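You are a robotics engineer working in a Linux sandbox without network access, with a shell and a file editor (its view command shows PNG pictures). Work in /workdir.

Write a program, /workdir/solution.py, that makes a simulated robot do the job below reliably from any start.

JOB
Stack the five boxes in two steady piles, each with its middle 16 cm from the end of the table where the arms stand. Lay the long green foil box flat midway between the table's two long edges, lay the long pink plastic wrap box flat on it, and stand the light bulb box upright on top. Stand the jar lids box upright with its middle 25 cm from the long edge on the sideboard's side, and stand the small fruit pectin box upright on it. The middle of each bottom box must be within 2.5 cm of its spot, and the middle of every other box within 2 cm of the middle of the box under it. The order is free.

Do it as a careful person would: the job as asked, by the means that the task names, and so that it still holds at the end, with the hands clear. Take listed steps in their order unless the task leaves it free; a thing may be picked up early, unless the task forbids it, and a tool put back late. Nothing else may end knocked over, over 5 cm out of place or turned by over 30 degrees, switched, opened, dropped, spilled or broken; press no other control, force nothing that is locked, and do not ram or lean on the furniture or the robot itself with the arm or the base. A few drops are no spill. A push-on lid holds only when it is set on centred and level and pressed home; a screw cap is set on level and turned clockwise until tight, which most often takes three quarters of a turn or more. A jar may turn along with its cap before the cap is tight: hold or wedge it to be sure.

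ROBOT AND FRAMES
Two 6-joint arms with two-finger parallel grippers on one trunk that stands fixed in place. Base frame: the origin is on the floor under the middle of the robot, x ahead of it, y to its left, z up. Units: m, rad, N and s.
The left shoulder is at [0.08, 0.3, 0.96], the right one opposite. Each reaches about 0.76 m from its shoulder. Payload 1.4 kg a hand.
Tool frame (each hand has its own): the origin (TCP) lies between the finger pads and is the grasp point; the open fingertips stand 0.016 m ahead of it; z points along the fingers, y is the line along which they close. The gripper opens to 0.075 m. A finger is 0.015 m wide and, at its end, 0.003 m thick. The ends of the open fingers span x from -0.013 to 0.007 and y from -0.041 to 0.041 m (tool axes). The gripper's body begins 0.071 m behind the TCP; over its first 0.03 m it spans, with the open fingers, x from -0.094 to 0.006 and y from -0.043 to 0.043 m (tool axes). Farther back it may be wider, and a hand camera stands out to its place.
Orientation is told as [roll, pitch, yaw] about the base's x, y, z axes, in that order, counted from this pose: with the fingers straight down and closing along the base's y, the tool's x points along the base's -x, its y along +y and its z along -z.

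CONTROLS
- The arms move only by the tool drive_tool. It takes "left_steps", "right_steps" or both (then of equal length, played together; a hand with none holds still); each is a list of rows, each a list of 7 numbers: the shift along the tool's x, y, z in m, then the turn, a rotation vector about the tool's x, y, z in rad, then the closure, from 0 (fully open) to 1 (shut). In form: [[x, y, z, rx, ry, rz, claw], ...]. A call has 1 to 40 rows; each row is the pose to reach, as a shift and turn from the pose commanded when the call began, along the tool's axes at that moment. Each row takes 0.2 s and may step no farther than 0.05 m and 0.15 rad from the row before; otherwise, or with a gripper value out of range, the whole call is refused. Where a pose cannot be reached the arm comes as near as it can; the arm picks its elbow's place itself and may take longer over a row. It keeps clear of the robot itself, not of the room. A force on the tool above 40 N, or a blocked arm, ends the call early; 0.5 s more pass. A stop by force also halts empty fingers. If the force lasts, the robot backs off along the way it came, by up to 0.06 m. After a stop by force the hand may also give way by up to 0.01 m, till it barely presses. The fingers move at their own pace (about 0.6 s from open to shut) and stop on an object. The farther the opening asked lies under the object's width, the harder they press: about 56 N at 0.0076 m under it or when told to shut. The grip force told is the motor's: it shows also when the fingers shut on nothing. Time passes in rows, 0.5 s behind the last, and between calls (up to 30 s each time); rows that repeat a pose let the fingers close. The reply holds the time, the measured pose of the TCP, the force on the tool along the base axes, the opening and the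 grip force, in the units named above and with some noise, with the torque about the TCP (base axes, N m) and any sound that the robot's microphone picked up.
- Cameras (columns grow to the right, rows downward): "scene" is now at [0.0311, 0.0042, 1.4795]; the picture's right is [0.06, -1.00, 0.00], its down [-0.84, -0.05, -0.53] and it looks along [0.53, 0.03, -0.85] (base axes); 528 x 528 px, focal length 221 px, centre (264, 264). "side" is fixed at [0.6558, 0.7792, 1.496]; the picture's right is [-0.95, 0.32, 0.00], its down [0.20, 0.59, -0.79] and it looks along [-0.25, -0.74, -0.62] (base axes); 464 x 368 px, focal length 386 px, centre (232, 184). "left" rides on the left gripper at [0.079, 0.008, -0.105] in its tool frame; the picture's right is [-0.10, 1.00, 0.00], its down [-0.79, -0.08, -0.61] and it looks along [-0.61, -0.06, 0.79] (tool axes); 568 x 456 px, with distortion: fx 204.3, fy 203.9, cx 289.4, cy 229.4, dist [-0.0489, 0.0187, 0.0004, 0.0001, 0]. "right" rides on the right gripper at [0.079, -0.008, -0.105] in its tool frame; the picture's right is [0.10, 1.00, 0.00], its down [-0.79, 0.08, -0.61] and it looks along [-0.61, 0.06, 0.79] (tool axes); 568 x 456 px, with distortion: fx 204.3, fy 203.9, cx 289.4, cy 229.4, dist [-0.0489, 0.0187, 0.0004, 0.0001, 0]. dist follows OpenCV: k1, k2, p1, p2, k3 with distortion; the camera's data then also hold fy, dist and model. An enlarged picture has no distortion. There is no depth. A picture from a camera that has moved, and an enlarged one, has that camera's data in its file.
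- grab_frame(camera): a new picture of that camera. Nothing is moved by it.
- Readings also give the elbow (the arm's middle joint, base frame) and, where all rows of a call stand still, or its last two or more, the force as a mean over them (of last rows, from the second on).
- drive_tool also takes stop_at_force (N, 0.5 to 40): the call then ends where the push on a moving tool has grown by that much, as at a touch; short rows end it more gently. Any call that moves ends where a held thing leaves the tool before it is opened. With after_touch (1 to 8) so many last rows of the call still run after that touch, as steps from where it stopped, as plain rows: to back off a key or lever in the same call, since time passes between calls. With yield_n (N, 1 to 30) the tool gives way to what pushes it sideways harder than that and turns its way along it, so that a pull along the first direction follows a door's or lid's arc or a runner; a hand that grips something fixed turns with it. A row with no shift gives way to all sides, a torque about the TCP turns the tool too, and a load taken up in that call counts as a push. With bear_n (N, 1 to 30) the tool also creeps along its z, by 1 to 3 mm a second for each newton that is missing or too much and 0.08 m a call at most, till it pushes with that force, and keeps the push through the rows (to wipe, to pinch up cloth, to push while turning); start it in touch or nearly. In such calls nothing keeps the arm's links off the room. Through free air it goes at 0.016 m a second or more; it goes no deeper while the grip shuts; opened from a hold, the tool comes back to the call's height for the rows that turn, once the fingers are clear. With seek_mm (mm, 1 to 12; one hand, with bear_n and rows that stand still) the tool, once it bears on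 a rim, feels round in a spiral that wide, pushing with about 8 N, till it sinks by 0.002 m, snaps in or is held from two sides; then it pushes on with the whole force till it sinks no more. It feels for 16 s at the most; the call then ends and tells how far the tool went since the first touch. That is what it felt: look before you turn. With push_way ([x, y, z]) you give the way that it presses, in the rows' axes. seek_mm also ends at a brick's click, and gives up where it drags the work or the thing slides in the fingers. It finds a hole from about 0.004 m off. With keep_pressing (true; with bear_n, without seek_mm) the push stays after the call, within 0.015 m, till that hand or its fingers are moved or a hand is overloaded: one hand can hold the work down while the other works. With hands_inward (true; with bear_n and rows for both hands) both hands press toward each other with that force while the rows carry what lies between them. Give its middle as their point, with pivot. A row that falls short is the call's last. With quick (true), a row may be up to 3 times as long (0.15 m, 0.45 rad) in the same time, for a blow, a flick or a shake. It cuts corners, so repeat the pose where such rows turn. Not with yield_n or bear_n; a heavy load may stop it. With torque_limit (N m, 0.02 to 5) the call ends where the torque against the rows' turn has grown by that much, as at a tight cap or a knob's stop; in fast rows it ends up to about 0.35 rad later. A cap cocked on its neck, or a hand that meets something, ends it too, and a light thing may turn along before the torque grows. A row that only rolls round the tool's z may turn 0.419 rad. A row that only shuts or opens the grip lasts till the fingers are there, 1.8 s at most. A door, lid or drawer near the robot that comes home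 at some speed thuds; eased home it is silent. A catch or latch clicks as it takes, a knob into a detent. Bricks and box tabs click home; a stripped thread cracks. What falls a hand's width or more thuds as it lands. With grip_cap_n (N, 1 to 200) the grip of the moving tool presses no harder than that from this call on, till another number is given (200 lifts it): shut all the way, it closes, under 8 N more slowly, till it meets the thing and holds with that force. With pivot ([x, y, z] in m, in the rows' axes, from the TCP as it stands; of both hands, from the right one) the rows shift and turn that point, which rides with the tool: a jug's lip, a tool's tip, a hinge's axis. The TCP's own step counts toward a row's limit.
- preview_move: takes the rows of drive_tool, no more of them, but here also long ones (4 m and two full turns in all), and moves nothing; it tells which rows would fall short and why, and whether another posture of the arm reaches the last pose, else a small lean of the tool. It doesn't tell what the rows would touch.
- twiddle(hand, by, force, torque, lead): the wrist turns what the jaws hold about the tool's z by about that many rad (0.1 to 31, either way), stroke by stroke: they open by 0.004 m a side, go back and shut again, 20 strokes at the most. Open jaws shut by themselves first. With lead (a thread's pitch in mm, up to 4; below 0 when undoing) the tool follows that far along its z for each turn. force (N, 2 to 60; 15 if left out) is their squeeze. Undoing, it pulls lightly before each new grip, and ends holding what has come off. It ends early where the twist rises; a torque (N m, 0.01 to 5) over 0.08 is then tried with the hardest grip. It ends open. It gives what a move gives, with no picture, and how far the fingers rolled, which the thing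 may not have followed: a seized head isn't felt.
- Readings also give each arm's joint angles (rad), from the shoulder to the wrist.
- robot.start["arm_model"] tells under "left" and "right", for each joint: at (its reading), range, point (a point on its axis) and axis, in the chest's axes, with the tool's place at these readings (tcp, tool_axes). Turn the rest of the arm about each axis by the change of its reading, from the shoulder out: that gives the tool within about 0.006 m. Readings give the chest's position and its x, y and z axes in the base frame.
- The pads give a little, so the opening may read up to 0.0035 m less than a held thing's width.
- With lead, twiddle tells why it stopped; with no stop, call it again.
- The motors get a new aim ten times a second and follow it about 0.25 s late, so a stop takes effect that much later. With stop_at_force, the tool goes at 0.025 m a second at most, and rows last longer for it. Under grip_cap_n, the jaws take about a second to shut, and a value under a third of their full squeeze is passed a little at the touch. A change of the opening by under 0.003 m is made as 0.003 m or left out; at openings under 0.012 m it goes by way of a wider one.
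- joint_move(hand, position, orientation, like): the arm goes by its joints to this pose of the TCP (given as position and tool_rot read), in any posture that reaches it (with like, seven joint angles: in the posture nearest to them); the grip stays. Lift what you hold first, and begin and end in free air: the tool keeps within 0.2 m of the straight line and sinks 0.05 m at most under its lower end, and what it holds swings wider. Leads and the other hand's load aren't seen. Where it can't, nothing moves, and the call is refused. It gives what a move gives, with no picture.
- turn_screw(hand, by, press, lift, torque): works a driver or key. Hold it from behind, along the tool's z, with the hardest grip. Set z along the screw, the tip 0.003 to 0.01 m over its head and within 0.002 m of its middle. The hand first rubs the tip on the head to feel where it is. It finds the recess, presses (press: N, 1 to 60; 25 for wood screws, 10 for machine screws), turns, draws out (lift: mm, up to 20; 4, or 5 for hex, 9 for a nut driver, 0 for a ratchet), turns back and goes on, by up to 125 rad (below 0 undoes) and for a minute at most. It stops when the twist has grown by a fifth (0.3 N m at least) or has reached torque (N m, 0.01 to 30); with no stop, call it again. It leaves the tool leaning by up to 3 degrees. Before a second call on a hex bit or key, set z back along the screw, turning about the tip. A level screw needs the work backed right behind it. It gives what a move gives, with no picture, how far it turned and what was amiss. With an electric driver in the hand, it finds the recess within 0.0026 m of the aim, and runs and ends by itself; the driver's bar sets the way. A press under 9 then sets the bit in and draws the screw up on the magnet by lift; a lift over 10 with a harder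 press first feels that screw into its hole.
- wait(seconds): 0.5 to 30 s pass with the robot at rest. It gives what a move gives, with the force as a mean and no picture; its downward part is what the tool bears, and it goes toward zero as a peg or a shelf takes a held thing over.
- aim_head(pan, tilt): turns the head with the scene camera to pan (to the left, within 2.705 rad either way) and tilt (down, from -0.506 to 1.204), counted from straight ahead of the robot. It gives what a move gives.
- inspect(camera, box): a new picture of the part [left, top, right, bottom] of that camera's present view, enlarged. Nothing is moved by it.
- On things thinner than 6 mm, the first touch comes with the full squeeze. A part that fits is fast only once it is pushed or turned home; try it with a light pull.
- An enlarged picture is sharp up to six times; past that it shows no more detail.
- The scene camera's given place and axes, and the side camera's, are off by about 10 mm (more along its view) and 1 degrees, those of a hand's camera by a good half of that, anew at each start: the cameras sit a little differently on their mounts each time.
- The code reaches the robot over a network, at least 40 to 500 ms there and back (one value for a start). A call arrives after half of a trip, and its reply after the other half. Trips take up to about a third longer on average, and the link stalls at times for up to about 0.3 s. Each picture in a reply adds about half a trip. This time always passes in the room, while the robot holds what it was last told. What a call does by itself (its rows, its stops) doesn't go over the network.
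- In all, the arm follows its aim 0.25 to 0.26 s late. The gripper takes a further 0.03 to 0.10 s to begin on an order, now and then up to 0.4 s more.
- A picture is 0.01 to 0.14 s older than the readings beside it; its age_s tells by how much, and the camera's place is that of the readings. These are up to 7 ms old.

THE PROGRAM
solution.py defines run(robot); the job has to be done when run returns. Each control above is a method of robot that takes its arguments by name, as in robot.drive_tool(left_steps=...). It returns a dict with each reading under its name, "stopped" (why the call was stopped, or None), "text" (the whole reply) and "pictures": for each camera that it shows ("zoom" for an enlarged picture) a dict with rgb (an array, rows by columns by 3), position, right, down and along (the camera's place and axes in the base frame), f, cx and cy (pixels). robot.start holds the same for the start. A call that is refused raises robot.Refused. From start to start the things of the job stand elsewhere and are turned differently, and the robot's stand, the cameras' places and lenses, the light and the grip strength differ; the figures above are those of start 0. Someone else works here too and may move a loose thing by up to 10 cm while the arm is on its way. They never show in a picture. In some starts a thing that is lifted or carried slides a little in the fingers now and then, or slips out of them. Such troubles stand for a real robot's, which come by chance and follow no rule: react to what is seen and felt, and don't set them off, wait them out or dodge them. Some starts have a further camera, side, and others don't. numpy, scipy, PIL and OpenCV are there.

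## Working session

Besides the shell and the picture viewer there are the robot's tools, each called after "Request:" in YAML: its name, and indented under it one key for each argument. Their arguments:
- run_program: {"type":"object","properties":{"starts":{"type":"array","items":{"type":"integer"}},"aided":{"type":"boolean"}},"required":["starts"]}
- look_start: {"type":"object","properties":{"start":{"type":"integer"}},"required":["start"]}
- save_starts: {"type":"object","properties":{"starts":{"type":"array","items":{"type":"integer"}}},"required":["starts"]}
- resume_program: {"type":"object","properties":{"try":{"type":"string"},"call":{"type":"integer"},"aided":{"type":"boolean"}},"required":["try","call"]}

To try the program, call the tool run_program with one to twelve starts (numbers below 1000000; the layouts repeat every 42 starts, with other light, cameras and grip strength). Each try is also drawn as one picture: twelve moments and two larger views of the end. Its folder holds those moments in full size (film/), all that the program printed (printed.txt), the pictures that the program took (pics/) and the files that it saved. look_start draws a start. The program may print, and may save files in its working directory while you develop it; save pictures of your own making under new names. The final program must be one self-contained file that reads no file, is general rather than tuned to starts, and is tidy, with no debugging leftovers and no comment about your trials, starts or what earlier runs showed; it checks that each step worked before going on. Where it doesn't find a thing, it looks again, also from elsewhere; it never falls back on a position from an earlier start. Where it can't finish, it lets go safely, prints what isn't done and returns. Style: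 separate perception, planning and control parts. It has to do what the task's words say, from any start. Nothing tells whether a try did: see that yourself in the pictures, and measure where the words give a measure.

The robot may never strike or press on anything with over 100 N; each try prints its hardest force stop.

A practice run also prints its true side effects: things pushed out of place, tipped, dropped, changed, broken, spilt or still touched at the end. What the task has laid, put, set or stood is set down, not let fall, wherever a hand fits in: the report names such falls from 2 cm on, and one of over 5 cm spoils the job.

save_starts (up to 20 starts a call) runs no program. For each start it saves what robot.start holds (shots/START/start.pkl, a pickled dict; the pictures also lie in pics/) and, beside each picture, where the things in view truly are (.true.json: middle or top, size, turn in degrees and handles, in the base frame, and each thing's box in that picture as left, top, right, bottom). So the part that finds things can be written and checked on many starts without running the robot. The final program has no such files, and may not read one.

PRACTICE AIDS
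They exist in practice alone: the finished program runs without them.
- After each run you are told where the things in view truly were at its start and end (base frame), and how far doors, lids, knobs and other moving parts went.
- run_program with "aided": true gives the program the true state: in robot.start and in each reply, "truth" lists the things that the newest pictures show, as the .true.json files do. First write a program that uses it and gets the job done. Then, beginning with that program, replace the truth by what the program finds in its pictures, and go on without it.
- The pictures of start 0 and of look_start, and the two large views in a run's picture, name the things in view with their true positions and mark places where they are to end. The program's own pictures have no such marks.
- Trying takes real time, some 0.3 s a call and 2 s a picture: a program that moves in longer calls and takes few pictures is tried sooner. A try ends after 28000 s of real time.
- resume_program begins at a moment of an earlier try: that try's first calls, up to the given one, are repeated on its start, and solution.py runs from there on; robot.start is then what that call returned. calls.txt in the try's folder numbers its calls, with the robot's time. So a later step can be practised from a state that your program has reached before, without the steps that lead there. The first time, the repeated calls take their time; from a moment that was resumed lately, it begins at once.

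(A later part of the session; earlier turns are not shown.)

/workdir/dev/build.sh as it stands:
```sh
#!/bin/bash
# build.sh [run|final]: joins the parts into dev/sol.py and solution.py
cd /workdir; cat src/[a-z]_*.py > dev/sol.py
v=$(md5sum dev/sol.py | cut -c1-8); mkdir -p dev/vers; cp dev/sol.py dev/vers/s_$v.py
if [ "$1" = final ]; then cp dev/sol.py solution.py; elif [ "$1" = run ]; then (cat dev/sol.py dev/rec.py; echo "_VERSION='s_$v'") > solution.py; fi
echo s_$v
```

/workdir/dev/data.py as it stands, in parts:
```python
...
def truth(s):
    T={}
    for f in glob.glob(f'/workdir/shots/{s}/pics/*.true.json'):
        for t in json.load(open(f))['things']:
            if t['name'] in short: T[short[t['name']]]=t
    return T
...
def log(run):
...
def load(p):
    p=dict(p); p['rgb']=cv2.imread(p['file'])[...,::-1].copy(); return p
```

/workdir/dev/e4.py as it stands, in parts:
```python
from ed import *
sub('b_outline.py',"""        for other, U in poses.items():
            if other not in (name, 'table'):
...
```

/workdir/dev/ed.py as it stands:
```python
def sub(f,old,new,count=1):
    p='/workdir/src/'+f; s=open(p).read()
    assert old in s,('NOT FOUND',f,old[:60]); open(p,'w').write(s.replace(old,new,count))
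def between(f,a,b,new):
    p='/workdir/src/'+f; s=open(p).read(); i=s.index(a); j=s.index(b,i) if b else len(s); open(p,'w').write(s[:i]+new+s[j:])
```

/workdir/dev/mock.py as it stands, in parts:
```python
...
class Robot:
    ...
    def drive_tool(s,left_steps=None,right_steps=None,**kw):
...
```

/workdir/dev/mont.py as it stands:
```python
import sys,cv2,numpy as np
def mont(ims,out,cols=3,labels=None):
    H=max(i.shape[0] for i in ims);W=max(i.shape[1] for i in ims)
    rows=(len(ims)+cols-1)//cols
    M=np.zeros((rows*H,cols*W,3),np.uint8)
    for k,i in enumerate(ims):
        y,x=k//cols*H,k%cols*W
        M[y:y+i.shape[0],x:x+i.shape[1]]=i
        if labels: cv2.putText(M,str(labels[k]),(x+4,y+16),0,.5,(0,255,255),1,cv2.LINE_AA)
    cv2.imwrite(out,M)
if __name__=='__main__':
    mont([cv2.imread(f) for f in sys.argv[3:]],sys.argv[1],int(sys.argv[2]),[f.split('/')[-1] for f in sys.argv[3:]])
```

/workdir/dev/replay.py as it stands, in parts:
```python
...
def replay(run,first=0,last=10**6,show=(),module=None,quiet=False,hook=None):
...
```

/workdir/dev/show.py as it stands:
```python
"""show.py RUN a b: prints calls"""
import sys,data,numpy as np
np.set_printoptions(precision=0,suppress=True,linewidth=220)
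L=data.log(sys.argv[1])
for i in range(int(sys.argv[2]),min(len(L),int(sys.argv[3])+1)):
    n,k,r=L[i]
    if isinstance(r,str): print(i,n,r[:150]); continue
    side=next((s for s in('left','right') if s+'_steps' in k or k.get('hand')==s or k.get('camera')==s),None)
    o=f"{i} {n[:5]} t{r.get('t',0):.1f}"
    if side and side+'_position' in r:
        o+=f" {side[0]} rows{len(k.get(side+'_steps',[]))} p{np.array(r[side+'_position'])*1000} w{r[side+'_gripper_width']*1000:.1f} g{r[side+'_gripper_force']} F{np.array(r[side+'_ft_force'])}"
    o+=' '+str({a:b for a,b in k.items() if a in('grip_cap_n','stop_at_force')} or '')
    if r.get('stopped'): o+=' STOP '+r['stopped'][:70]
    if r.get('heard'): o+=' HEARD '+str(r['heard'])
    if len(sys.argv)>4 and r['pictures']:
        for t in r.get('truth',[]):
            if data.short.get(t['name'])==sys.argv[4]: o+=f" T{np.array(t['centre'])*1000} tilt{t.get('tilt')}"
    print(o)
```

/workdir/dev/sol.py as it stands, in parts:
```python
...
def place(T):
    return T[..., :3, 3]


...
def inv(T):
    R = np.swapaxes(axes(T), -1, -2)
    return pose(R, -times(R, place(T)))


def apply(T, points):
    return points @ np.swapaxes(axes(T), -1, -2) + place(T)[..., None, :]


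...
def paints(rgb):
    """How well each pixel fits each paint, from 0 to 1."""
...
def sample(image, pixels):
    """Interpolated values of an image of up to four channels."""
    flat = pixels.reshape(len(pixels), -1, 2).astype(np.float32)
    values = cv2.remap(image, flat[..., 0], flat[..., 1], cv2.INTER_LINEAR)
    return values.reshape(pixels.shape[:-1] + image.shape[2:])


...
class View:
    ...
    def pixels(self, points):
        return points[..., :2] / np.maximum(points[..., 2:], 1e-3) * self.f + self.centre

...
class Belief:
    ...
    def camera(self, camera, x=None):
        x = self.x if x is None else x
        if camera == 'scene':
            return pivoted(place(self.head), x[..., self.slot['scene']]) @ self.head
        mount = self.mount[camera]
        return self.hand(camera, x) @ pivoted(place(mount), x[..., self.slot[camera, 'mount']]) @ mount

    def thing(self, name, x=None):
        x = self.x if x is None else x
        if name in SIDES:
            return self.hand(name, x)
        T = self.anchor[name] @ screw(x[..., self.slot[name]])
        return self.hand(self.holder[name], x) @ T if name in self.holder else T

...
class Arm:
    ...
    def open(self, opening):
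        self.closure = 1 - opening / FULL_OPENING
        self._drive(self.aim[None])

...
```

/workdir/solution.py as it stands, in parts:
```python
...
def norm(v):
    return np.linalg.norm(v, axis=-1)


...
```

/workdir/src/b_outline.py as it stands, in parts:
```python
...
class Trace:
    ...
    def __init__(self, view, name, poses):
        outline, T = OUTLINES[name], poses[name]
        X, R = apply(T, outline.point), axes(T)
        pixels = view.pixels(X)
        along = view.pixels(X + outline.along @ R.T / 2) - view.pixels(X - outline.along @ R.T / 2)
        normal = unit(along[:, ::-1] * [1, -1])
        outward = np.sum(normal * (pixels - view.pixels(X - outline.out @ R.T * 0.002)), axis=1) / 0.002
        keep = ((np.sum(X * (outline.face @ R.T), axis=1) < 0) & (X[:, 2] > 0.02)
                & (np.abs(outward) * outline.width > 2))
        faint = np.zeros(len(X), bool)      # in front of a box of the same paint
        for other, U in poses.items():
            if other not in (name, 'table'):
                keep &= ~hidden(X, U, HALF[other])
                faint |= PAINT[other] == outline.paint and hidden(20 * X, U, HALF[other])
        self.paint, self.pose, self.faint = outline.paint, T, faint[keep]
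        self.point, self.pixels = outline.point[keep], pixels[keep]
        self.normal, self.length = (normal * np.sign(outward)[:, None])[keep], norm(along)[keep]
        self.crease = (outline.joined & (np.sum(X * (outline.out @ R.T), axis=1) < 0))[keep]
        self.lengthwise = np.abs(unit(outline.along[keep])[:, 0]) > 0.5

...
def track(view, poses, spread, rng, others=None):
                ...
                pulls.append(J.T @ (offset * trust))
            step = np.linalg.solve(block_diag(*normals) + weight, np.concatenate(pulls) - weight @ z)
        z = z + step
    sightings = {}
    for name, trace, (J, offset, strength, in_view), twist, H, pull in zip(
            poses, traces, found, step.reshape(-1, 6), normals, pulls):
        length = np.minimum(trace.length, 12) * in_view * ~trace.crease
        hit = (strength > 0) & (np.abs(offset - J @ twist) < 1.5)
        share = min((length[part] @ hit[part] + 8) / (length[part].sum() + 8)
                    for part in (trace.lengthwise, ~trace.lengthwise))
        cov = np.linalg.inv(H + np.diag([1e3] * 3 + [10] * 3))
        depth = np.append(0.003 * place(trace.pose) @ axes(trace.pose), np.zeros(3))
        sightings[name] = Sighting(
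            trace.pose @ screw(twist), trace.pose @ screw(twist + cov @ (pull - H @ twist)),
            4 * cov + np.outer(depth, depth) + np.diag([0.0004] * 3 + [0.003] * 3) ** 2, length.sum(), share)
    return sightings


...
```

```bash
cd /workdir/dev; export OMP_NUM_THREADS=1 OPENBLAS_NUM_THREADS=1; python3 show.py 014_start28 119 131 lids; python3 - <<'E'
import data,numpy as np
from sol import *
np.set_printoptions(precision=3,suppress=True,linewidth=200)
L=data.log('014_start28')
print(L[124][2]['text'][:900]); print(L[124][2]['right_joint angles'],L[121][2]['right_joint angles'])
for i in (125,126): print({k:v for k,v in list(L[i][2]['pictures'].values())[0].items() if k in('position','age_s')})
print(np.array(L[124][1]['right_steps'])[-5:])
E
python3 replay.py 014_start64 260 276 -i 263,265,272 >/dev/null
```

```text
119 drive t203.9 r rows3 p[ 505. -282.  809.] w34.8 g4.5 F[-3. -1.  0.] {'grip_cap_n': 7}
120 drive t205.2 r rows3 p[ 505. -282.  809.] w34.2 g18.4 F[-2. -1.  1.] {'grip_cap_n': 22}
121 drive t207.4 r rows8 p[ 503. -283.  831.] w34.2 g18.8 F[ 4.  1. -4.] 
122 grab_ t0.0  T[ 501. -282.  826.] tilt1
123 inspe t0.0  T[ 501. -282.  826.] tilt1
124 drive t216.9 r rows39 p[ 459. -134.  830.] w34.2 g18.7 F[ 4.  3. -2.] 
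125 grab_ t0.0  T[ 436. -138.  809.] tilt4
126 inspe t0.0  T[ 441. -136.  813.] tilt3
127 drive t222.2 r rows5 p[ 463. -130.  825.] w34.2 g19.1 F[-3. -2. -0.] 
128 drive t223.6 r rows4 p[ 458. -134.  819.] w34.2 g18.8 F[-6. -2.  0.] 
129 drive t225.0 r rows4 p[ 464. -132.  822.] w34.2 g19.0 F[-4. -1. -1.] 
130 grab_ t0.0  T[ 463. -127.  816.] tilt1
131 drive t227.2 r rows4 p[ 458. -134.  818.] w34.2 g19.1 F[ 7.  3. -2.] 
t: 216.9
left_position: [0.1999, 0.52, 1.0401]
left_tool_rot: [0.002, -0.1, 1.002]
left_ft_force: [0.7, -1.0, -0.1]
left_wrist_torque: [0.03, 0.01, 0.03]
left_gripper_width: 0.0749
left_gripper_force: 0.1
left_joint angles: [-1.004, 0.059, 0.0, 1.511, 1.471, 1.573, 0.0]
left_elbow: [0.0791, 0.3299, 1.2239]
right_position: [0.459, -0.1338, 0.8303]
right_tool_rot: [-0.023, -0.028, 0.016]
right_ft_force: [3.8, 2.9, -1.9]
right_wrist_torque: [0.0, -0.11, -0.06]
right_gripper_width: 0.0342
right_gripper_force: 18.7
right_joint angles: [0.37, 0.878, 0.0, 1.161, 1.084, 1.602, 0.356]
right_elbow: [0.2679, -0.219, 1.129]
right joints allow a turn about the tool's z of: [1.745, -2.443]
chest position: [-0.0, -0.0001, 0.96]
chest axes: [[1.0, 0.0, 0.0], [0.0, 1.0, 0.0], [0.0, 0.0, 1.0]]
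head pan, tilt: [0.15, 0.949]
[0.37, 0.878, 0.0, 1.161, 1.084, 1.602, 0.356] [0.11, 0.824, 0.0, 1.25, 1.114, 1.497, -1.473]
{'position': array([ 0.375, -0.142,  0.931]), 'age_s': 0.046}
{'position': array([0.035, 0.012, 1.484]), 'age_s': 0.024}
[[-0.186  0.021  0.017  0.135  0.019  1.566  1.   ]
 [-0.173  0.029  0.017  0.131  0.018  1.565  1.   ]
 [-0.16   0.037  0.017  0.124  0.016  1.565  1.   ]
 [-0.151  0.042  0.016  0.122  0.015  1.565  1.   ]
 [-0.147  0.045  0.015  0.122  0.015  1.565  1.   ]]
```

View /workdir/v/m.png

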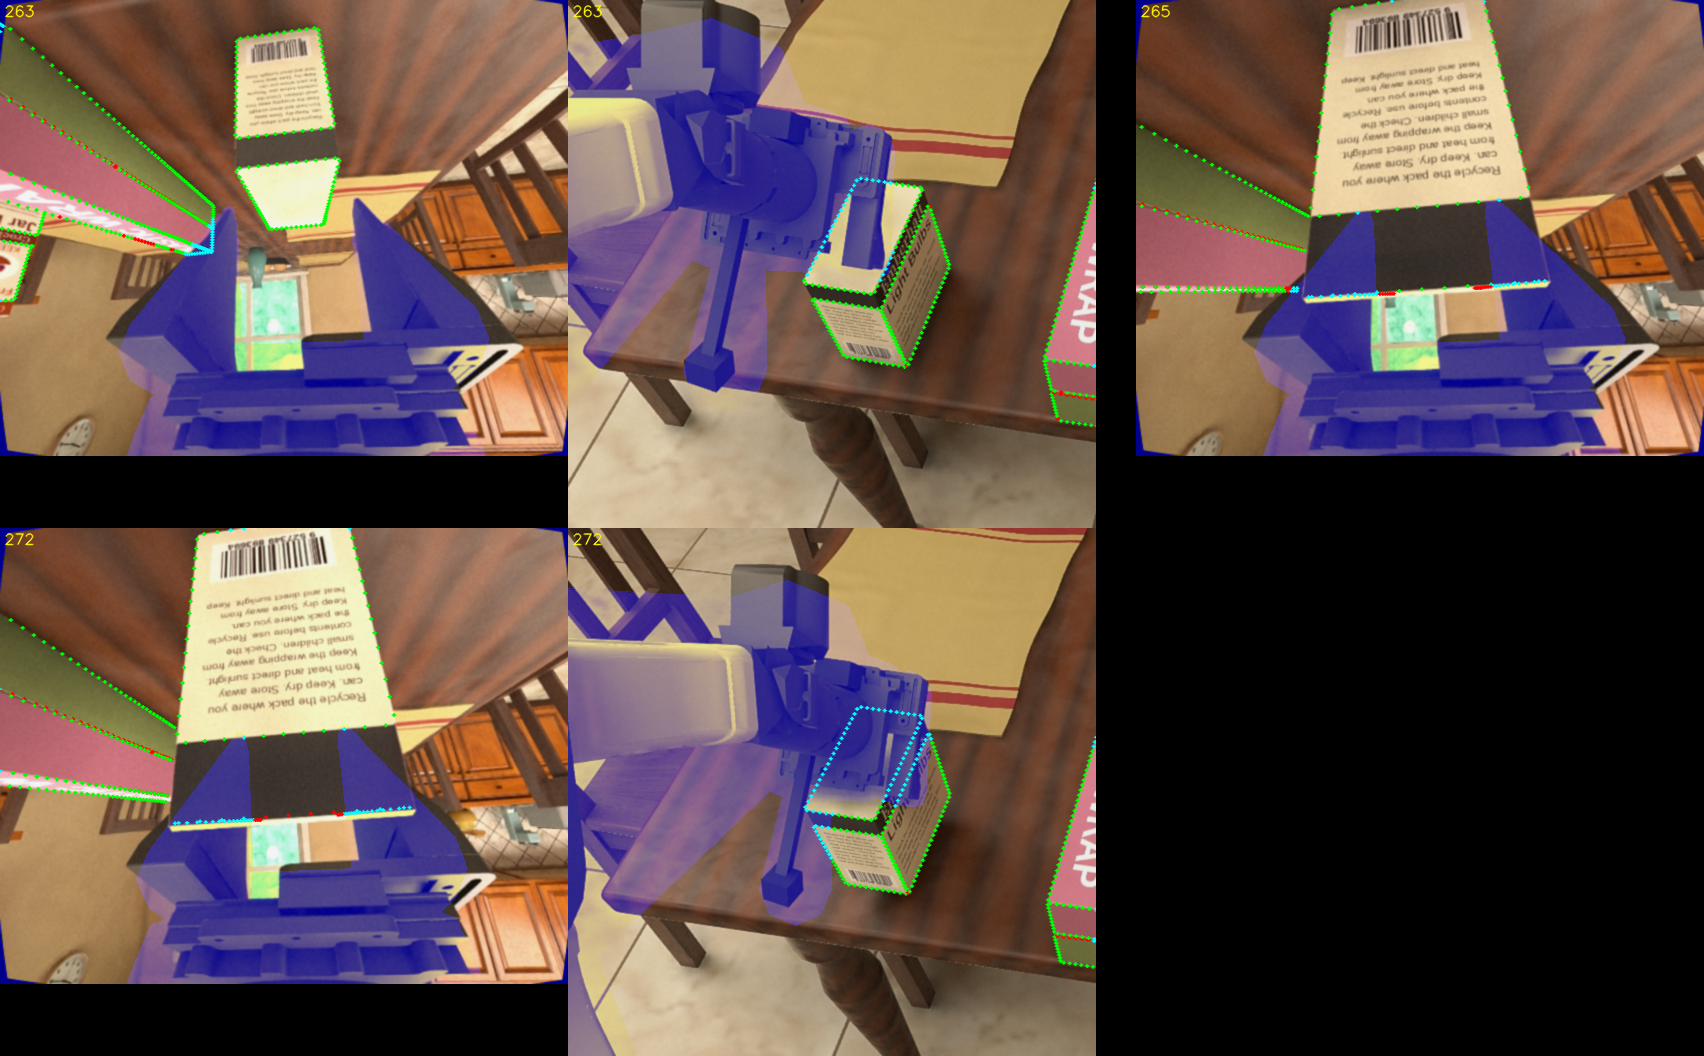

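```bash
cd /workdir/dev; export OMP_NUM_THREADS=1 OPENBLAS_NUM_THREADS=1; cat > e5.py <<'E'
from ed import *
sub('b_outline.py',"""        faint = np.zeros(len(X), bool)      # in front of a box of the same paint
""","""        faint = np.abs(outward) * outline.width < 5      # on a face seen edge-on, or before the same paint
""")
sub('b_outline.py',"""        share = min((length[part] @ hit[part] + 8) / (length[part].sum() + 8)
""","""        benefit = 8 + 0.02 * length.sum()
        share = min((length[part] @ hit[part] + benefit) / (length[part].sum() + benefit)
""")
E
python3 e5.py; ./build.sh; python3 replay.py 014_start64 260 290 -m sol; python3 show.py 014_start61 78 92 foil; sed -n 83,88p ../runs/014_start61/calls.txt; cat > mats.py <<'E'
import glob,json,numpy as np,data
for s in range(42):
    T=data.truth(s); mats=[]
    for f in glob.glob(f'/workdir/shots/{s}/pics/*.true.json'):
        mats+=[t for t in json.load(open(f))['things'] if t['name']=='woven placemat']
    import pickle; t=np.round(pickle.load(open('../v/tabs.pkl','rb'))[s]/.05)*.05
    o=[]
    for n,b in T.items():
        if n=='table': continue
        c=b['centre']; hx=(.155 if n in('foil','wrap') else .03); hy=.025 if n in('foil','wrap') else .06
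        for sg in (1,-1):
            dx=c[0]+hx-(t[0]+.262); dy=sg*(c[1]-t[1])+hy-.15
            if dx>0 and dy>-.005: o.append(f'{n} dx {dx*1000:.0f} dy {dy*1000:.0f} z {c[2]} yaw {b["yaw"]}')
    if o: print(s,o)
E
python3 mats.py
```

```text
s_77dc3974
DIVERGED 199 drive_tool grab_frame
78 drive t142.3 l rows11 p[416. -83. 851.] w74.9 g0.0 F[ 1. -1.  2.] 
79 grab_ t0.0  T[434. -73. 786.] tilt1
80 inspe t0.0  T[434. -73. 786.] tilt1
81 drive t144.4 l rows4 p[418. -81. 851.] w74.9 g0.1 F[-5.  6. -0.] 
82 drive t147.8 l rows11 p[435. -84. 796.] w74.9 g0.0 F[-8.  9.  1.] {'stop_at_force': 18}
83 grab_ t0.0  T[434. -73. 786.] tilt1
84 drive t151.5 l rows3 p[435. -83. 793.] w49.7 g7.4 F[-1.  1. -1.] {'grip_cap_n': 7}
85 drive t152.6 l rows3 p[435. -83. 793.] w49.0 g30.7 F[ 2. -3.  0.] {'grip_cap_n': 35}
86 drive t155.0 l rows9 p[436. -83. 812.] w49.0 g30.0 F[-1. -0. -5.] 
87 grab_ t0.0  T[434. -73. 804.] tilt0
88 inspe t0.0  T[434. -73. 804.] tilt0
89 drive t159.3 l rows14 p[462.  90. 811.] w49.0 g30.6 F[ 6. -4. -3.] 
90 grab_ t0.0  T[458.  96. 807.] tilt1
91 inspe t0.0  T[458.  96. 807.] tilt1
92 drive t162.2 l rows6 p[462.  92. 804.] w49.0 g30.4 F[-1.  0.  0.] 
83 147.9 s grab_frame
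84 151.5 s drive_tool
85 152.6 s drive_tool
86 155.0 s drive_tool
87 155.1 s grab_frame
88 155.2 s inspect
0 ['foil dx 51 dy 40 z 0.787 yaw 90.0', 'wrap dx 121 dy 33 z 0.785 yaw 90.0']
1 ['foil dx 38 dy -4 z 0.785 yaw 91.0']
3 ['foil dx 158 dy 77 z 0.788 yaw 88.0']
5 ['foil dx 56 dy 24 z 0.787 yaw 91.0']
7 ['foil dx 132 dy 18 z 0.787 yaw 94.0']
8 ['foil dx 126 dy 79 z 0.788 yaw 90.0']
15 ['foil dx 3 dy 7 z 0.786 yaw 91.0']
16 ['foil dx 65 dy 34 z 0.785 yaw 90.0']
17 ['foil dx 17 dy 53 z 0.787 yaw 90.0']
18 ['foil dx 78 dy 8 z 0.787 yaw 92.0']
19 ['foil dx 27 dy 48 z 0.786 yaw 90.0']
21 ['foil dx 135 dy 91 z 0.788 yaw 91.0']
22 ['foil dx 45 dy 6 z 0.787 yaw 92.0']
23 ['foil dx 99 dy 9 z 0.787 yaw 94.0']
24 ['foil dx 126 dy 59 z 0.788 yaw 88.0']
25 ['foil dx 38 dy 30 z 0.787 yaw 92.0']
26 ['foil dx 145 dy 23 z 0.788 yaw 94.0']
29 ['foil dx 147 dy 73 z 0.788 yaw 94.0']
30 ['foil dx 7 dy 21 z 0.786 yaw 91.0']
31 ['foil dx 17 dy 58 z 0.787 yaw 89.0']
33 ['foil dx 40 dy 17 z 0.787 yaw 91.0']
36 ['wrap dx 121 dy 17 z 0.785 yaw 90.0']
37 ['foil dx 19 dy 1 z 0.786 yaw 91.0']
38 ['foil dx 174 dy 13 z 0.787 yaw 86.0']
39 ['foil dx 172 dy 69 z 0.788 yaw 87.0']
40 ['foil dx 69 dy -5 z 0.785 yaw 90.0']
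41 ['foil dx 12 dy 0 z 0.785 yaw 90.0']
```

```bash
cd /workdir; cat > dev/exp.py <<'E'
import numpy as np
from scipy.spatial.transform import Rotation
np.set_printoptions(precision=0,suppress=True,linewidth=200)
def run(robot):
    st={'r':robot.start}
    def R(): return Rotation.from_euler('xyz',st['r']['left_tool_rot']).as_matrix()@np.diag([-1.,1,-1])
    def look(tag):
        tr=robot.grab_frame(camera='side' if SIDE else 'scene').get('truth',[])
        o=tag
        for t in tr:
            if t['name']=='woven placemat' and t['centre'][0]<1 and t['centre'][1]<.1: o+=f" corner {np.array(t['own_corners'][2])*1000} mid {np.array(t['centre'])*1000}"
            if 'foil' in t['name']: o+=f" foil {np.array(t['centre'])*1000} tilt {t['tilt']} yaw {t['yaw']}"
        print(o,'F',np.array(st['r']['left_ft_force']))
    def go(x,y,z,n=None,w=(0,0,0),**k):
        d=np.array([x,y,z])/1000; n=n or int(np.linalg.norm(d)/.008)+2
        rows=[[*(R().T@d*s),*(R().T@np.radians(w)*s),1.0] for s in np.arange(1,n+1)/n]
        st['r']=robot.drive_tool(left_steps=rows,**k); look(f'{x},{y},{z} {w} {st["r"]["stopped"] or ""}')
    look('start')
    exec(PLAN)
SIDE=False
E
x(){ (cat dev/exp.py; echo "PLAN='''$1'''") > solution.py; }; declare -f x > dev/x.sh; x 'go(0,0,30); go(0,0,30); go(0,0,30); go(0,0,30); go(0,0,30); go(0,0,-150); go(0,0,-15); go(0,0,50)'
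```

```text
(no output)
```

Request:
resume_program:
  try: "runs/014_start61"
  call: 85
  aided: true

```text
start 61: the program ran to its end; ended at 168 s after 17 calls; force stops 0; side effects: foil box is still touched; picture: runs/015_start61/film.png
truly, at the start (base frame, m): box of aluminum foil middle [0.434, -0.073, 0.786], turned 90.0 degrees; dining table top [1.15, 0.1, 0.76], turned 90.0 degrees; box of plastic wrap middle [0.511, 0.106, 0.785], turned 90.0 degrees; box of light bulbs middle [0.489, 0.488, 0.817], turned 90.0 degrees; box of jar lids middle [0.451, -0.286, 0.805], turned 90.0 degrees; box of fruit pectin middle [0.349, -0.3, 0.81], turned 180.0 degrees; woven placemat middle [0.768, -0.2, 0.762], its own corners [[0.983, -0.357, 0.763], [0.985, -0.056, 0.763], [0.564, -0.047, 0.764], [0.56, -0.349, 0.763]], 100% lying open; woven placemat middle [0.769, 0.4, 0.762], its own corners [[0.984, 0.242, 0.762], [0.987, 0.542, 0.762], [0.564, 0.551, 0.762], [0.561, 0.251, 0.764]], 100% lying open
truly, at the end (base frame, m): box of aluminum foil middle [0.433, -0.076, 0.787], turned 89.0 degrees; dining table top [1.15, 0.1, 0.76], turned 90.0 degrees; box of plastic wrap middle [0.49, 0.22, 0.785], turned 90.0 degrees; box of light bulbs middle [0.489, 0.488, 0.817], turned 90.0 degrees; box of jar lids middle [0.451, -0.286, 0.805], turned 90.0 degrees; box of fruit pectin middle [0.349, -0.3, 0.81], turned 180.0 degrees; woven placemat middle [0.741, -0.179, 0.763], its own corners [[0.948, -0.343, 0.763], [0.959, -0.043, 0.763], [0.561, -0.023, 0.762], [0.526, -0.315, 0.763]], 99% lying open
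start foil [434. -73. 786.] tilt 1 yaw 90.0 corner [564. -47. 765.] mid [ 768. -200.  762.] F [ 2. -2.  1.]
0,0,30 (0, 0, 0)  foil [431. -70. 804.] tilt 1 yaw 90.0 corner [561. -44. 782.] mid [ 764. -197.  763.] F [-3.  3. -3.]
0,0,30 (0, 0, 0)  foil [432. -71. 838.] tilt 1 yaw 90.0 corner [562. -45. 815.] mid [ 759. -193.  767.] F [-4.  5. -2.]
0,0,30 (0, 0, 0)  foil [431. -70. 870.] tilt 0 yaw 90.0 corner [561. -43. 846.] mid [ 746. -186.  773.] F [-0.  1. -3.]
0,0,30 (0, 0, 0)  foil [428. -67. 880.] tilt 0 yaw 90.0 corner [537. -22. 762.] mid [ 737. -179.  762.] F [ 0. -1. -2.]
0,0,30 (0, 0, 0)  foil [424. -63. 875.] tilt 2 yaw 90.0 corner [537. -22. 762.] mid [ 737. -179.  762.] F [ 2. -1. -4.]
0,0,-150 (0, 0, 0)  foil [433. -74. 786.] tilt 1 yaw 90.0 corner [543. -23. 762.] mid [ 737. -179.  762.] F [ 0. -1. 13.]
0,0,-15 (0, 0, 0)  foil [433. -75. 786.] tilt 1 yaw 89.0 corner [550. -24. 762.] mid [ 739. -179.  762.] F [-3.  2. 17.]
0,0,50 (0, 0, 0)  foil [433. -76. 787.] tilt 1 yaw 89.0 corner [561. -23. 762.] mid [ 741. -179.  763.] F [-1.  2.  2.]
```

```bash
cd /workdir; . dev/x.sh; x 'go(0,0,-14); go(0,0,14); go(0,0,32); go(0,25,0)'
```

```text
(no output)
```

Request:
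resume_program:
  try: "runs/014_start61"
  call: 85
  aided: true

```text
start 61: the program ran to its end; ended at 159 s after 9 calls; force stops 0; side effects: foil box is still touched; picture: runs/016_start61/film.png
truly, at the start (base frame, m): box of aluminum foil middle [0.434, -0.073, 0.786], turned 90.0 degrees; dining table top [1.15, 0.1, 0.76], turned 90.0 degrees; box of plastic wrap middle [0.511, 0.106, 0.785], turned 90.0 degrees; box of light bulbs middle [0.489, 0.488, 0.817], turned 90.0 degrees; box of jar lids middle [0.451, -0.286, 0.805], turned 90.0 degrees; box of fruit pectin middle [0.349, -0.3, 0.81], turned 180.0 degrees; woven placemat middle [0.768, -0.2, 0.762], its own corners [[0.983, -0.357, 0.763], [0.985, -0.056, 0.763], [0.564, -0.047, 0.764], [0.56, -0.349, 0.763]], 100% lying open; woven placemat middle [0.769, 0.4, 0.762], its own corners [[0.984, 0.242, 0.762], [0.987, 0.542, 0.762], [0.564, 0.551, 0.762], [0.561, 0.251, 0.764]], 100% lying open
truly, at the end (base frame, m): box of aluminum foil middle [0.428, -0.047, 0.802], turned 90.0 degrees; dining table top [1.15, 0.1, 0.76], turned 90.0 degrees; box of plastic wrap middle [0.49, 0.22, 0.785], turned 90.0 degrees; box of light bulbs middle [0.489, 0.488, 0.817], turned 90.0 degrees; box of jar lids middle [0.451, -0.286, 0.805], turned 90.0 degrees; box of fruit pectin middle [0.349, -0.3, 0.81], turned 180.0 degrees; woven placemat middle [0.757, -0.184, 0.762], its own corners [[0.962, -0.354, 0.763], [0.982, -0.054, 0.763], [0.563, -0.021, 0.779], [0.54, -0.321, 0.763]], 100% lying open
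start foil [434. -73. 786.] tilt 1 yaw 90.0 corner [564. -47. 765.] mid [ 768. -200.  762.] F [ 2. -2.  1.]
0,0,-14 (0, 0, 0)  foil [434. -73. 786.] tilt 1 yaw 90.0 corner [566. -47. 765.] mid [ 768. -200.  762.] F [ 5. -6.  6.]
0,0,14 (0, 0, 0)  foil [434. -73. 786.] tilt 1 yaw 90.0 corner [568. -47. 766.] mid [ 768. -200.  762.] F [-4.  5.  1.]
0,0,32 (0, 0, 0)  foil [431. -70. 805.] tilt 1 yaw 90.0 corner [565. -44. 783.] mid [ 766. -197.  763.] F [-3.  4. -4.]
0,25,0 (0, 0, 0)  foil [428. -47. 802.] tilt 1 yaw 90.0 corner [563. -21. 779.] mid [ 757. -184.  762.] F [  9. -10.  -3.]
```

```bash
cd /workdir; . dev/x.sh; x 'go(0,20,0); go(0,0,32); go(0,25,0)'
```

```text
(no output)
```

Request:
resume_program:
  try: "runs/014_start61"
  call: 85
  aided: true

```text
start 61: the program ran to its end; ended at 158 s after 7 calls; force stops 0; side effects: foil box is still touched; picture: runs/017_start61/film.png
truly, at the start (base frame, m): box of aluminum foil middle [0.434, -0.073, 0.786], turned 90.0 degrees; dining table top [1.15, 0.1, 0.76], turned 90.0 degrees; box of plastic wrap middle [0.511, 0.106, 0.785], turned 90.0 degrees; box of light bulbs middle [0.489, 0.488, 0.817], turned 90.0 degrees; box of jar lids middle [0.451, -0.286, 0.805], turned 90.0 degrees; box of fruit pectin middle [0.349, -0.3, 0.81], turned 180.0 degrees; woven placemat middle [0.768, -0.2, 0.762], its own corners [[0.983, -0.357, 0.763], [0.985, -0.056, 0.763], [0.564, -0.047, 0.764], [0.56, -0.349, 0.763]], 100% lying open; woven placemat middle [0.769, 0.4, 0.762], its own corners [[0.984, 0.242, 0.762], [0.987, 0.542, 0.762], [0.564, 0.551, 0.762], [0.561, 0.251, 0.764]], 100% lying open
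truly, at the end (base frame, m): box of aluminum foil middle [0.428, -0.028, 0.803], turned 90.0 degrees; dining table top [1.15, 0.1, 0.76], turned 90.0 degrees; box of plastic wrap middle [0.49, 0.22, 0.785], turned 90.0 degrees; box of light bulbs middle [0.489, 0.488, 0.817], turned 90.0 degrees; box of jar lids middle [0.451, -0.286, 0.805], turned 90.0 degrees; box of fruit pectin middle [0.349, -0.3, 0.81], turned 180.0 degrees; woven placemat middle [0.748, -0.172, 0.762], its own corners [[0.947, -0.348, 0.763], [0.977, -0.05, 0.763], [0.559, -0.003, 0.78], [0.526, -0.3, 0.763]], 100% lying open
start foil [434. -73. 786.] tilt 1 yaw 90.0 corner [564. -47. 765.] mid [ 768. -200.  762.] F [ 2. -2.  1.]
0,20,0 (0, 0, 0)  foil [432. -63. 787.] tilt 2 yaw 90.0 corner [562. -39. 765.] mid [ 764. -196.  762.] F [ 5. -7.  1.]
0,0,32 (0, 0, 0)  foil [427. -54. 799.] tilt 1 yaw 90.0 corner [557. -28. 775.] mid [ 756. -187.  762.] F [-1.  0. -3.]
0,25,0 (0, 0, 0)  foil [428. -28. 803.] tilt 1 yaw 90.0 corner [559.  -3. 780.] mid [ 748. -172.  762.] F [ 6. -6. -3.]
```

```bash
cd /workdir; . dev/x.sh; x 'go(-20,0,0); go(0,0,32); go(0,25,0)'
```

```text
(no output)
```

Request:
resume_program:
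  try: "runs/014_start61"
  call: 85
  aided: true

```text
start 61: the program ran to its end; ended at 158 s after 7 calls; force stops 0; side effects: foil box is still touched; picture: runs/018_start61/film.png
truly, at the start (base frame, m): box of aluminum foil middle [0.434, -0.073, 0.786], turned 90.0 degrees; dining table top [1.15, 0.1, 0.76], turned 90.0 degrees; box of plastic wrap middle [0.511, 0.106, 0.785], turned 90.0 degrees; box of light bulbs middle [0.489, 0.488, 0.817], turned 90.0 degrees; box of jar lids middle [0.451, -0.286, 0.805], turned 90.0 degrees; box of fruit pectin middle [0.349, -0.3, 0.81], turned 180.0 degrees; woven placemat middle [0.768, -0.2, 0.762], its own corners [[0.983, -0.357, 0.763], [0.985, -0.056, 0.763], [0.564, -0.047, 0.764], [0.56, -0.349, 0.763]], 100% lying open; woven placemat middle [0.769, 0.4, 0.762], its own corners [[0.984, 0.242, 0.762], [0.987, 0.542, 0.762], [0.564, 0.551, 0.762], [0.561, 0.251, 0.764]], 100% lying open
truly, at the end (base frame, m): box of aluminum foil middle [0.409, -0.047, 0.803], turned 90.0 degrees; dining table top [1.15, 0.1, 0.76], turned 90.0 degrees; box of plastic wrap middle [0.49, 0.22, 0.785], turned 90.0 degrees; box of light bulbs middle [0.489, 0.488, 0.817], turned 90.0 degrees; box of jar lids middle [0.451, -0.286, 0.805], turned 90.0 degrees; box of fruit pectin middle [0.349, -0.3, 0.81], turned 180.0 degrees; woven placemat middle [0.739, -0.179, 0.762], its own corners [[0.949, -0.343, 0.763], [0.96, -0.043, 0.763], [0.54, -0.02, 0.778], [0.526, -0.321, 0.763]], 100% lying open
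start foil [434. -73. 786.] tilt 1 yaw 90.0 corner [564. -47. 765.] mid [ 768. -200.  762.] F [ 2. -2.  1.]
-20,0,0 (0, 0, 0)  foil [424. -70. 787.] tilt 1 yaw 90.0 corner [554. -44. 765.] mid [ 761. -196.  762.] F [10. -9.  0.]
0,0,32 (0, 0, 0)  foil [415. -64. 799.] tilt 2 yaw 90.0 corner [546. -37. 775.] mid [ 750. -189.  762.] F [ 1.  0. -3.]
0,25,0 (0, 0, 0)  foil [409. -47. 803.] tilt 2 yaw 90.0 corner [540. -20. 778.] mid [ 739. -179.  762.] F [ 6. -6. -3.]
```

```bash
cd /workdir; . dev/x.sh; x 'go(0,0,40); go(0,0,0,6,(15,0,0)); go(0,0,0,6,(15,0,0)); go(0,0,0,12,(-30,0,0)); go(0,0,0,6,(-15,0,0)); go(0,0,0,6,(-15,0,0)); go(0,0,0,12,(30,0,0)); go(-20,20,20,1); go(20,-20,-20,1); go(-30,30,30,1,quick=True);go(30,-30,-30,1,quick=True)'
```

```text
(no output)
```

Request:
resume_program:
  try: "runs/014_start61"
  call: 85
  aided: true

```text
start 61: the program ran to its end; ended at 171 s after 23 calls; force stops 0; side effects: placemat was pushed out of place; foil box is still touched; picture: runs/019_start61/film.png
truly, at the start (base frame, m): box of aluminum foil middle [0.434, -0.073, 0.786], turned 90.0 degrees; dining table top [1.15, 0.1, 0.76], turned 90.0 degrees; box of plastic wrap middle [0.511, 0.106, 0.785], turned 90.0 degrees; box of light bulbs middle [0.489, 0.488, 0.817], turned 90.0 degrees; box of jar lids middle [0.451, -0.286, 0.805], turned 90.0 degrees; box of fruit pectin middle [0.349, -0.3, 0.81], turned 180.0 degrees; woven placemat middle [0.768, -0.2, 0.762], its own corners [[0.983, -0.357, 0.763], [0.985, -0.056, 0.763], [0.564, -0.047, 0.764], [0.56, -0.349, 0.763]], 100% lying open; woven placemat middle [0.769, 0.4, 0.762], its own corners [[0.984, 0.242, 0.762], [0.987, 0.542, 0.762], [0.564, 0.551, 0.762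], [0.561, 0.251, 0.764]], 100% lying open
truly, at the end (base frame, m): box of aluminum foil middle [0.434, -0.065, 0.821], turned 91.0 degrees; dining table top [1.15, 0.1, 0.76], turned 90.0 degrees; box of plastic wrap middle [0.49, 0.22, 0.785], turned 90.0 degrees; box of light bulbs middle [0.489, 0.488, 0.817], turned 90.0 degrees; box of jar lids middle [0.451, -0.286, 0.805], turned 90.0 degrees; box of fruit pectin middle [0.349, -0.3, 0.81], turned 180.0 degrees; woven placemat middle [0.72, -0.169, 0.765], its own corners [[0.925, -0.333, 0.763], [0.94, -0.033, 0.763], [0.565, -0.048, 0.791], [0.503, -0.305, 0.763]], 94% lying open
start foil [434. -73. 786.] tilt 1 yaw 90.0 corner [564. -47. 765.] mid [ 768. -200.  762.] F [ 2. -2.  1.]
0,0,40 (0, 0, 0)  foil [432. -71. 816.] tilt 1 yaw 90.0 corner [562. -45. 794.] mid [ 763. -197.  764.] F [-3.  3. -3.]
0,0,0 (15, 0, 0)  foil [431. -65. 817.] tilt 5 yaw 90.0 corner [561. -37. 796.] mid [ 758. -190.  763.] F [-4.  6. -0.]
0,0,0 (15, 0, 0)  foil [430. -65. 817.] tilt 6 yaw 90.0 corner [560. -36. 797.] mid [ 758. -190.  763.] F [ 2. -2. -3.]
0,0,0 (-30, 0, 0)  foil [425. -63. 805.] tilt 21 yaw 91.0 corner [555. -45. 773.] mid [ 758. -193.  763.] F [ 5. -5. -3.]
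0,0,0 (-15, 0, 0)  foil [427. -63. 803.] tilt 36 yaw 92.0 corner [556. -53. 766.] mid [ 757. -193.  764.] F [ 5. -3. -3.]
0,0,0 (-15, 0, 0)  foil [429. -69. 814.] tilt 52 yaw 93.0 corner [559. -67. 777.] mid [ 757. -194.  767.] F [ 1. -1.  2.]
0,0,0 (30, 0, 0)  foil [428. -62. 817.] tilt 23 yaw 91.0 corner [559. -45. 785.] mid [ 756. -191.  765.] F [-6.  4. -2.]
-20,20,20 (0, 0, 0)  foil [408. -45. 829.] tilt 23 yaw 91.0 corner [538. -28. 795.] mid [ 734. -177.  767.] F [ 6. -5. -3.]
20,-20,-20 (0, 0, 0)  foil [431. -63. 822.] tilt 23 yaw 91.0 corner [562. -46. 791.] mid [ 735. -178.  765.] F [-8.  7. -1.]
-30,30,30 (0, 0, 0)  foil [399. -38. 843.] tilt 22 yaw 91.0 corner [530. -21. 810.] mid [ 718. -168.  769.] F [ 6. -5. -3.]
30,-30,-30 (0, 0, 0)  foil [434. -65. 821.] tilt 23 yaw 91.0 corner [565. -48. 791.] mid [ 720. -169.  765.] F [-8.  6. -1.]
```

```bash
cd /workdir; . dev/x.sh; x 'go(0,0,70)
for i in range(5): st["r"]=robot.wait(seconds=4); look("wait")
go(0,0,0,6,(0,-10,0))
for i in range(3): st["r"]=robot.wait(seconds=3); look("wait")
go(0,0,0,6,(0,-10,0))
for i in range(3): st["r"]=robot.wait(seconds=3); look("wait")'
```

```text
(no output)
```

Request:
resume_program:
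  try: "runs/014_start61"
  call: 85
  aided: true

```text
start 61: the program ran to its end; ended at 204 s after 29 calls; force stops 0; side effects: foil box is still touched; foil box doesn't lie flat; picture: runs/020_start61/film.png
truly, at the start (base frame, m): box of aluminum foil middle [0.434, -0.073, 0.786], turned 90.0 degrees; dining table top [1.15, 0.1, 0.76], turned 90.0 degrees; box of plastic wrap middle [0.511, 0.106, 0.785], turned 90.0 degrees; box of light bulbs middle [0.489, 0.488, 0.817], turned 90.0 degrees; box of jar lids middle [0.451, -0.286, 0.805], turned 90.0 degrees; box of fruit pectin middle [0.349, -0.3, 0.81], turned 180.0 degrees; woven placemat middle [0.768, -0.2, 0.762], its own corners [[0.983, -0.357, 0.763], [0.985, -0.056, 0.763], [0.564, -0.047, 0.764], [0.56, -0.349, 0.763]], 100% lying open; woven placemat middle [0.769, 0.4, 0.762], its own corners [[0.984, 0.242, 0.762], [0.987, 0.542, 0.762], [0.564, 0.551, 0.762], [0.561, 0.251, 0.764]], 100% lying open
truly, at the end (base frame, m): box of aluminum foil middle [0.429, -0.066, 0.835], turned 90.0 degrees; dining table top [1.15, 0.1, 0.76], turned 90.0 degrees; box of plastic wrap middle [0.49, 0.22, 0.785], turned 90.0 degrees; box of light bulbs middle [0.489, 0.488, 0.817], turned 90.0 degrees; box of jar lids middle [0.451, -0.286, 0.805], turned 90.0 degrees; box of fruit pectin middle [0.349, -0.3, 0.81], turned 180.0 degrees; woven placemat middle [0.751, -0.189, 0.762], its own corners [[0.964, -0.349, 0.763], [0.97, -0.049, 0.763], [0.549, -0.035, 0.762], [0.541, -0.335, 0.763]], 100% lying open
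start foil [434. -73. 786.] tilt 1 yaw 90.0 corner [564. -47. 765.] mid [ 768. -200.  762.] F [ 2. -2.  1.]
0,0,70 (0, 0, 0)  foil [433. -72. 852.] tilt 0 yaw 90.0 corner [563. -46. 829.] mid [ 756. -192.  770.] F [-5.  6. -3.]
wait foil [433. -72. 852.] tilt 0 yaw 90.0 corner [563. -46. 829.] mid [ 756. -192.  770.] F [-4.  4. -3.]
wait foil [433. -72. 852.] tilt 0 yaw 90.0 corner [563. -46. 829.] mid [ 756. -192.  770.] F [-5.  5. -4.]
wait foil [433. -72. 852.] tilt 0 yaw 90.0 corner [563. -46. 829.] mid [ 756. -192.  770.] F [-6.  4. -2.]
wait foil [433. -72. 852.] tilt 0 yaw 90.0 corner [563. -46. 829.] mid [ 756. -192.  770.] F [-5.  4. -3.]
wait foil [433. -72. 851.] tilt 0 yaw 90.0 corner [563. -46. 829.] mid [ 756. -192.  770.] F [-4.  4. -2.]
0,0,0 (0, -10, 0)  foil [431. -66. 836.] tilt 8 yaw 90.0 corner [563. -40. 831.] mid [ 754. -189.  771.] F [  9. -12.  -2.]
wait foil [431. -66. 836.] tilt 8 yaw 90.0 corner [563. -40. 831.] mid [ 754. -189.  771.] F [ 6. -5. -2.]
wait foil [431. -66. 836.] tilt 8 yaw 90.0 corner [563. -40. 831.] mid [ 754. -189.  770.] F [ 6. -5. -2.]
wait foil [431. -66. 836.] tilt 8 yaw 90.0 corner [549. -35. 762.] mid [ 751. -189.  762.] F [ 6. -5. -2.]
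0,0,0 (0, -10, 0)  foil [430. -66. 835.] tilt 18 yaw 90.0 corner [549. -35. 762.] mid [ 751. -189.  762.] F [ 5. -5. -3.]
wait foil [430. -66. 835.] tilt 18 yaw 90.0 corner [549. -35. 762.] mid [ 751. -189.  762.] F [ 4. -5. -2.]
wait foil [430. -66. 835.] tilt 18 yaw 90.0 corner [549. -35. 762.] mid [ 751. -189.  762.] F [ 4. -4. -2.]
wait foil [429. -66. 835.] tilt 18 yaw 90.0 corner [549. -35. 762.] mid [ 751. -189.  762.] F [ 4. -4. -4.]
```

```bash
cd /workdir/dev; ./build.sh run; export OMP_NUM_THREADS=1 OPENBLAS_NUM_THREADS=1; cat > cl.py <<'E'
"""cl.py out RUN...: cloth change between the head's close-ups before the grip and after the lift"""
import sys,io,contextlib,numpy as np,cv2,replay,pickle,sol
res=[]
def cloth(rgb):
    c=np.log(rgb+6); red,blue=c[...,0]-c[...,1],c[...,2]-c[...,1]
    return ((red>.06)&(red+blue<-.25)&(c[...,1]>4.2)).astype(np.float32)
for run in sys.argv[2:]:
    st={}
    def hook(S,R,e,view,sg):
        b=e.belief
        if view.camera!='scene': return
        held=next(iter(b.holder),None)
        if not held: st['v']=view; st['c']=b.camera('scene'); st['new']=True; return
        if st['new'] and held in('foil','wrap'):
            c=S.place(b.thing(held)); x,y=np.meshgrid(np.arange(-.25,.25,.002),np.arange(-.25,.25,.002),indexing='ij'); pts=np.dstack([c[0]-x,c[1]-y,0*x+.762])
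            o=[]
            for v in (st['v'],view):
                px=v.pixels(S.apply(S.inv(b.camera('scene')),pts)); ok=S.sample(v.valid,px)>.99
                o.append(((S.sample(cloth(v.rgb),px)>.9)&ok,(S.sample(np.ascontiguousarray(v.paints[...,S.WOOD]),px)>.9)&ok,S.sample(v.rgb,px)*ok[...,None]))
            ch=(o[0][0]&o[1][1])|(o[0][1]&o[1][0]); im=o[1][2][...,::-1].clip(0,255).astype(np.uint8); im[ch]=(255,255,0)
            res.append((im,f'{run[4:]} {held[0]} {ch.sum()*.04:.1f}')); print(run,held,R.i,round(ch.sum()*.04,1),file=sys.stderr,end=' | ')
        st['new']=False
        if held=='lids': raise replay.End
    with contextlib.redirect_stdout(io.StringIO()): replay.replay(run,quiet=True,hook=hook)
pickle.dump(res,open(sys.argv[1],'wb'))
E
R=($(ls ../runs | grep -E '^01[34]')); (timeout 560 python3 cl.py ../v/a.pkl ${R[@]:0:12} 2>../v/f1.txt & timeout 560 python3 cl.py ../v/b.pkl ${R[@]:12} 2>../v/f2.txt; wait); cat ../v/f1.txt ../v/f2.txt;  python3 -c "
import pickle;from mont import mont
x=pickle.load(open('../v/a.pkl','rb'))+pickle.load(open('../v/b.pkl','rb')); x.sort(key=lambda a:-float(a[1].split()[-1])); x=x[:12]; mont([a for a,b in x],'../v/m.png',6,[b for a,b in x])"
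```

```text
s_77dc3974
014_start27 wrap 55 0.0 | 014_start27 foil 88 0.0 | 014_start27 wrap 123 0.0 | 014_start28 foil 53 0.2 | 014_start28 wrap 87 0.0 | 014_start31 wrap 53 0.0 | 014_start31 foil 89 0.0 | 014_start31 wrap 123 0.0 | 014_start32 wrap 53 0.0 | 014_start32 foil 87 0.3 | 014_start32 wrap 123 0.0 | 014_start35 foil 54 0.2 | 014_start35 wrap 87 0.0 | 014_start36 foil 55 0.3 | 014_start36 wrap 90 0.0 | 014_start36 wrap 148 0.0 | 014_start36 wrap 169 0.0 | 014_start37 foil 54 0.6 | 014_start37 wrap 91 0.0 | 014_start39 wrap 54 0.0 | 014_start39 foil 87 0.1 | 014_start39 wrap 120 0.0 | 014_start45 wrap 53 0.0 | 014_start45 foil 87 0.0 | 014_start45 wrap 120 0.0 | 014_start59 wrap 58 0.0 | 014_start59 wrap 83 0.0 | 014_start59 foil 116 0.2 | 014_start59 wrap 150 0.0 | 014_start61 wrap 54 0.0 | 014_start61 foil 88 0.0 | 014_start61 wrap 123 0.0 | 014_start64 wrap 54 0.0 | 014_start64 foil 88 0.3 | 014_start64 wrap 120 0.0 | Traceback (most recent call last):
  File "<string>", line 3, in <module>
    x=pickle.load(open('../v/a.pkl','rb'))+pickle.load(open('../v/b.pkl','rb')); x.sort(key=lambda a:-float(a[1].split()[-1])); x=x[:12]; mont([a for a,b in x],'../v/m.png',6,[b for a,b in x])
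                                                                                 ~~~~~~^^^^^^^^^^^^^^^^^^^^^^^^^^^^^^^^^^^^^^^
  File "<string>", line 3, in <lambda>
    x=pickle.load(open('../v/a.pkl','rb'))+pickle.load(open('../v/b.pkl','rb')); x.sort(key=lambda a:-float(a[1].split()[-1])); x=x[:12]; mont([a for a,b in x],'../v/m.png',6,[b for a,b in x])
                                                                                                      ~~~~~^^^^^^^^^^^^^^^^^^
ValueError: could not convert string to float: '-0.]'
```

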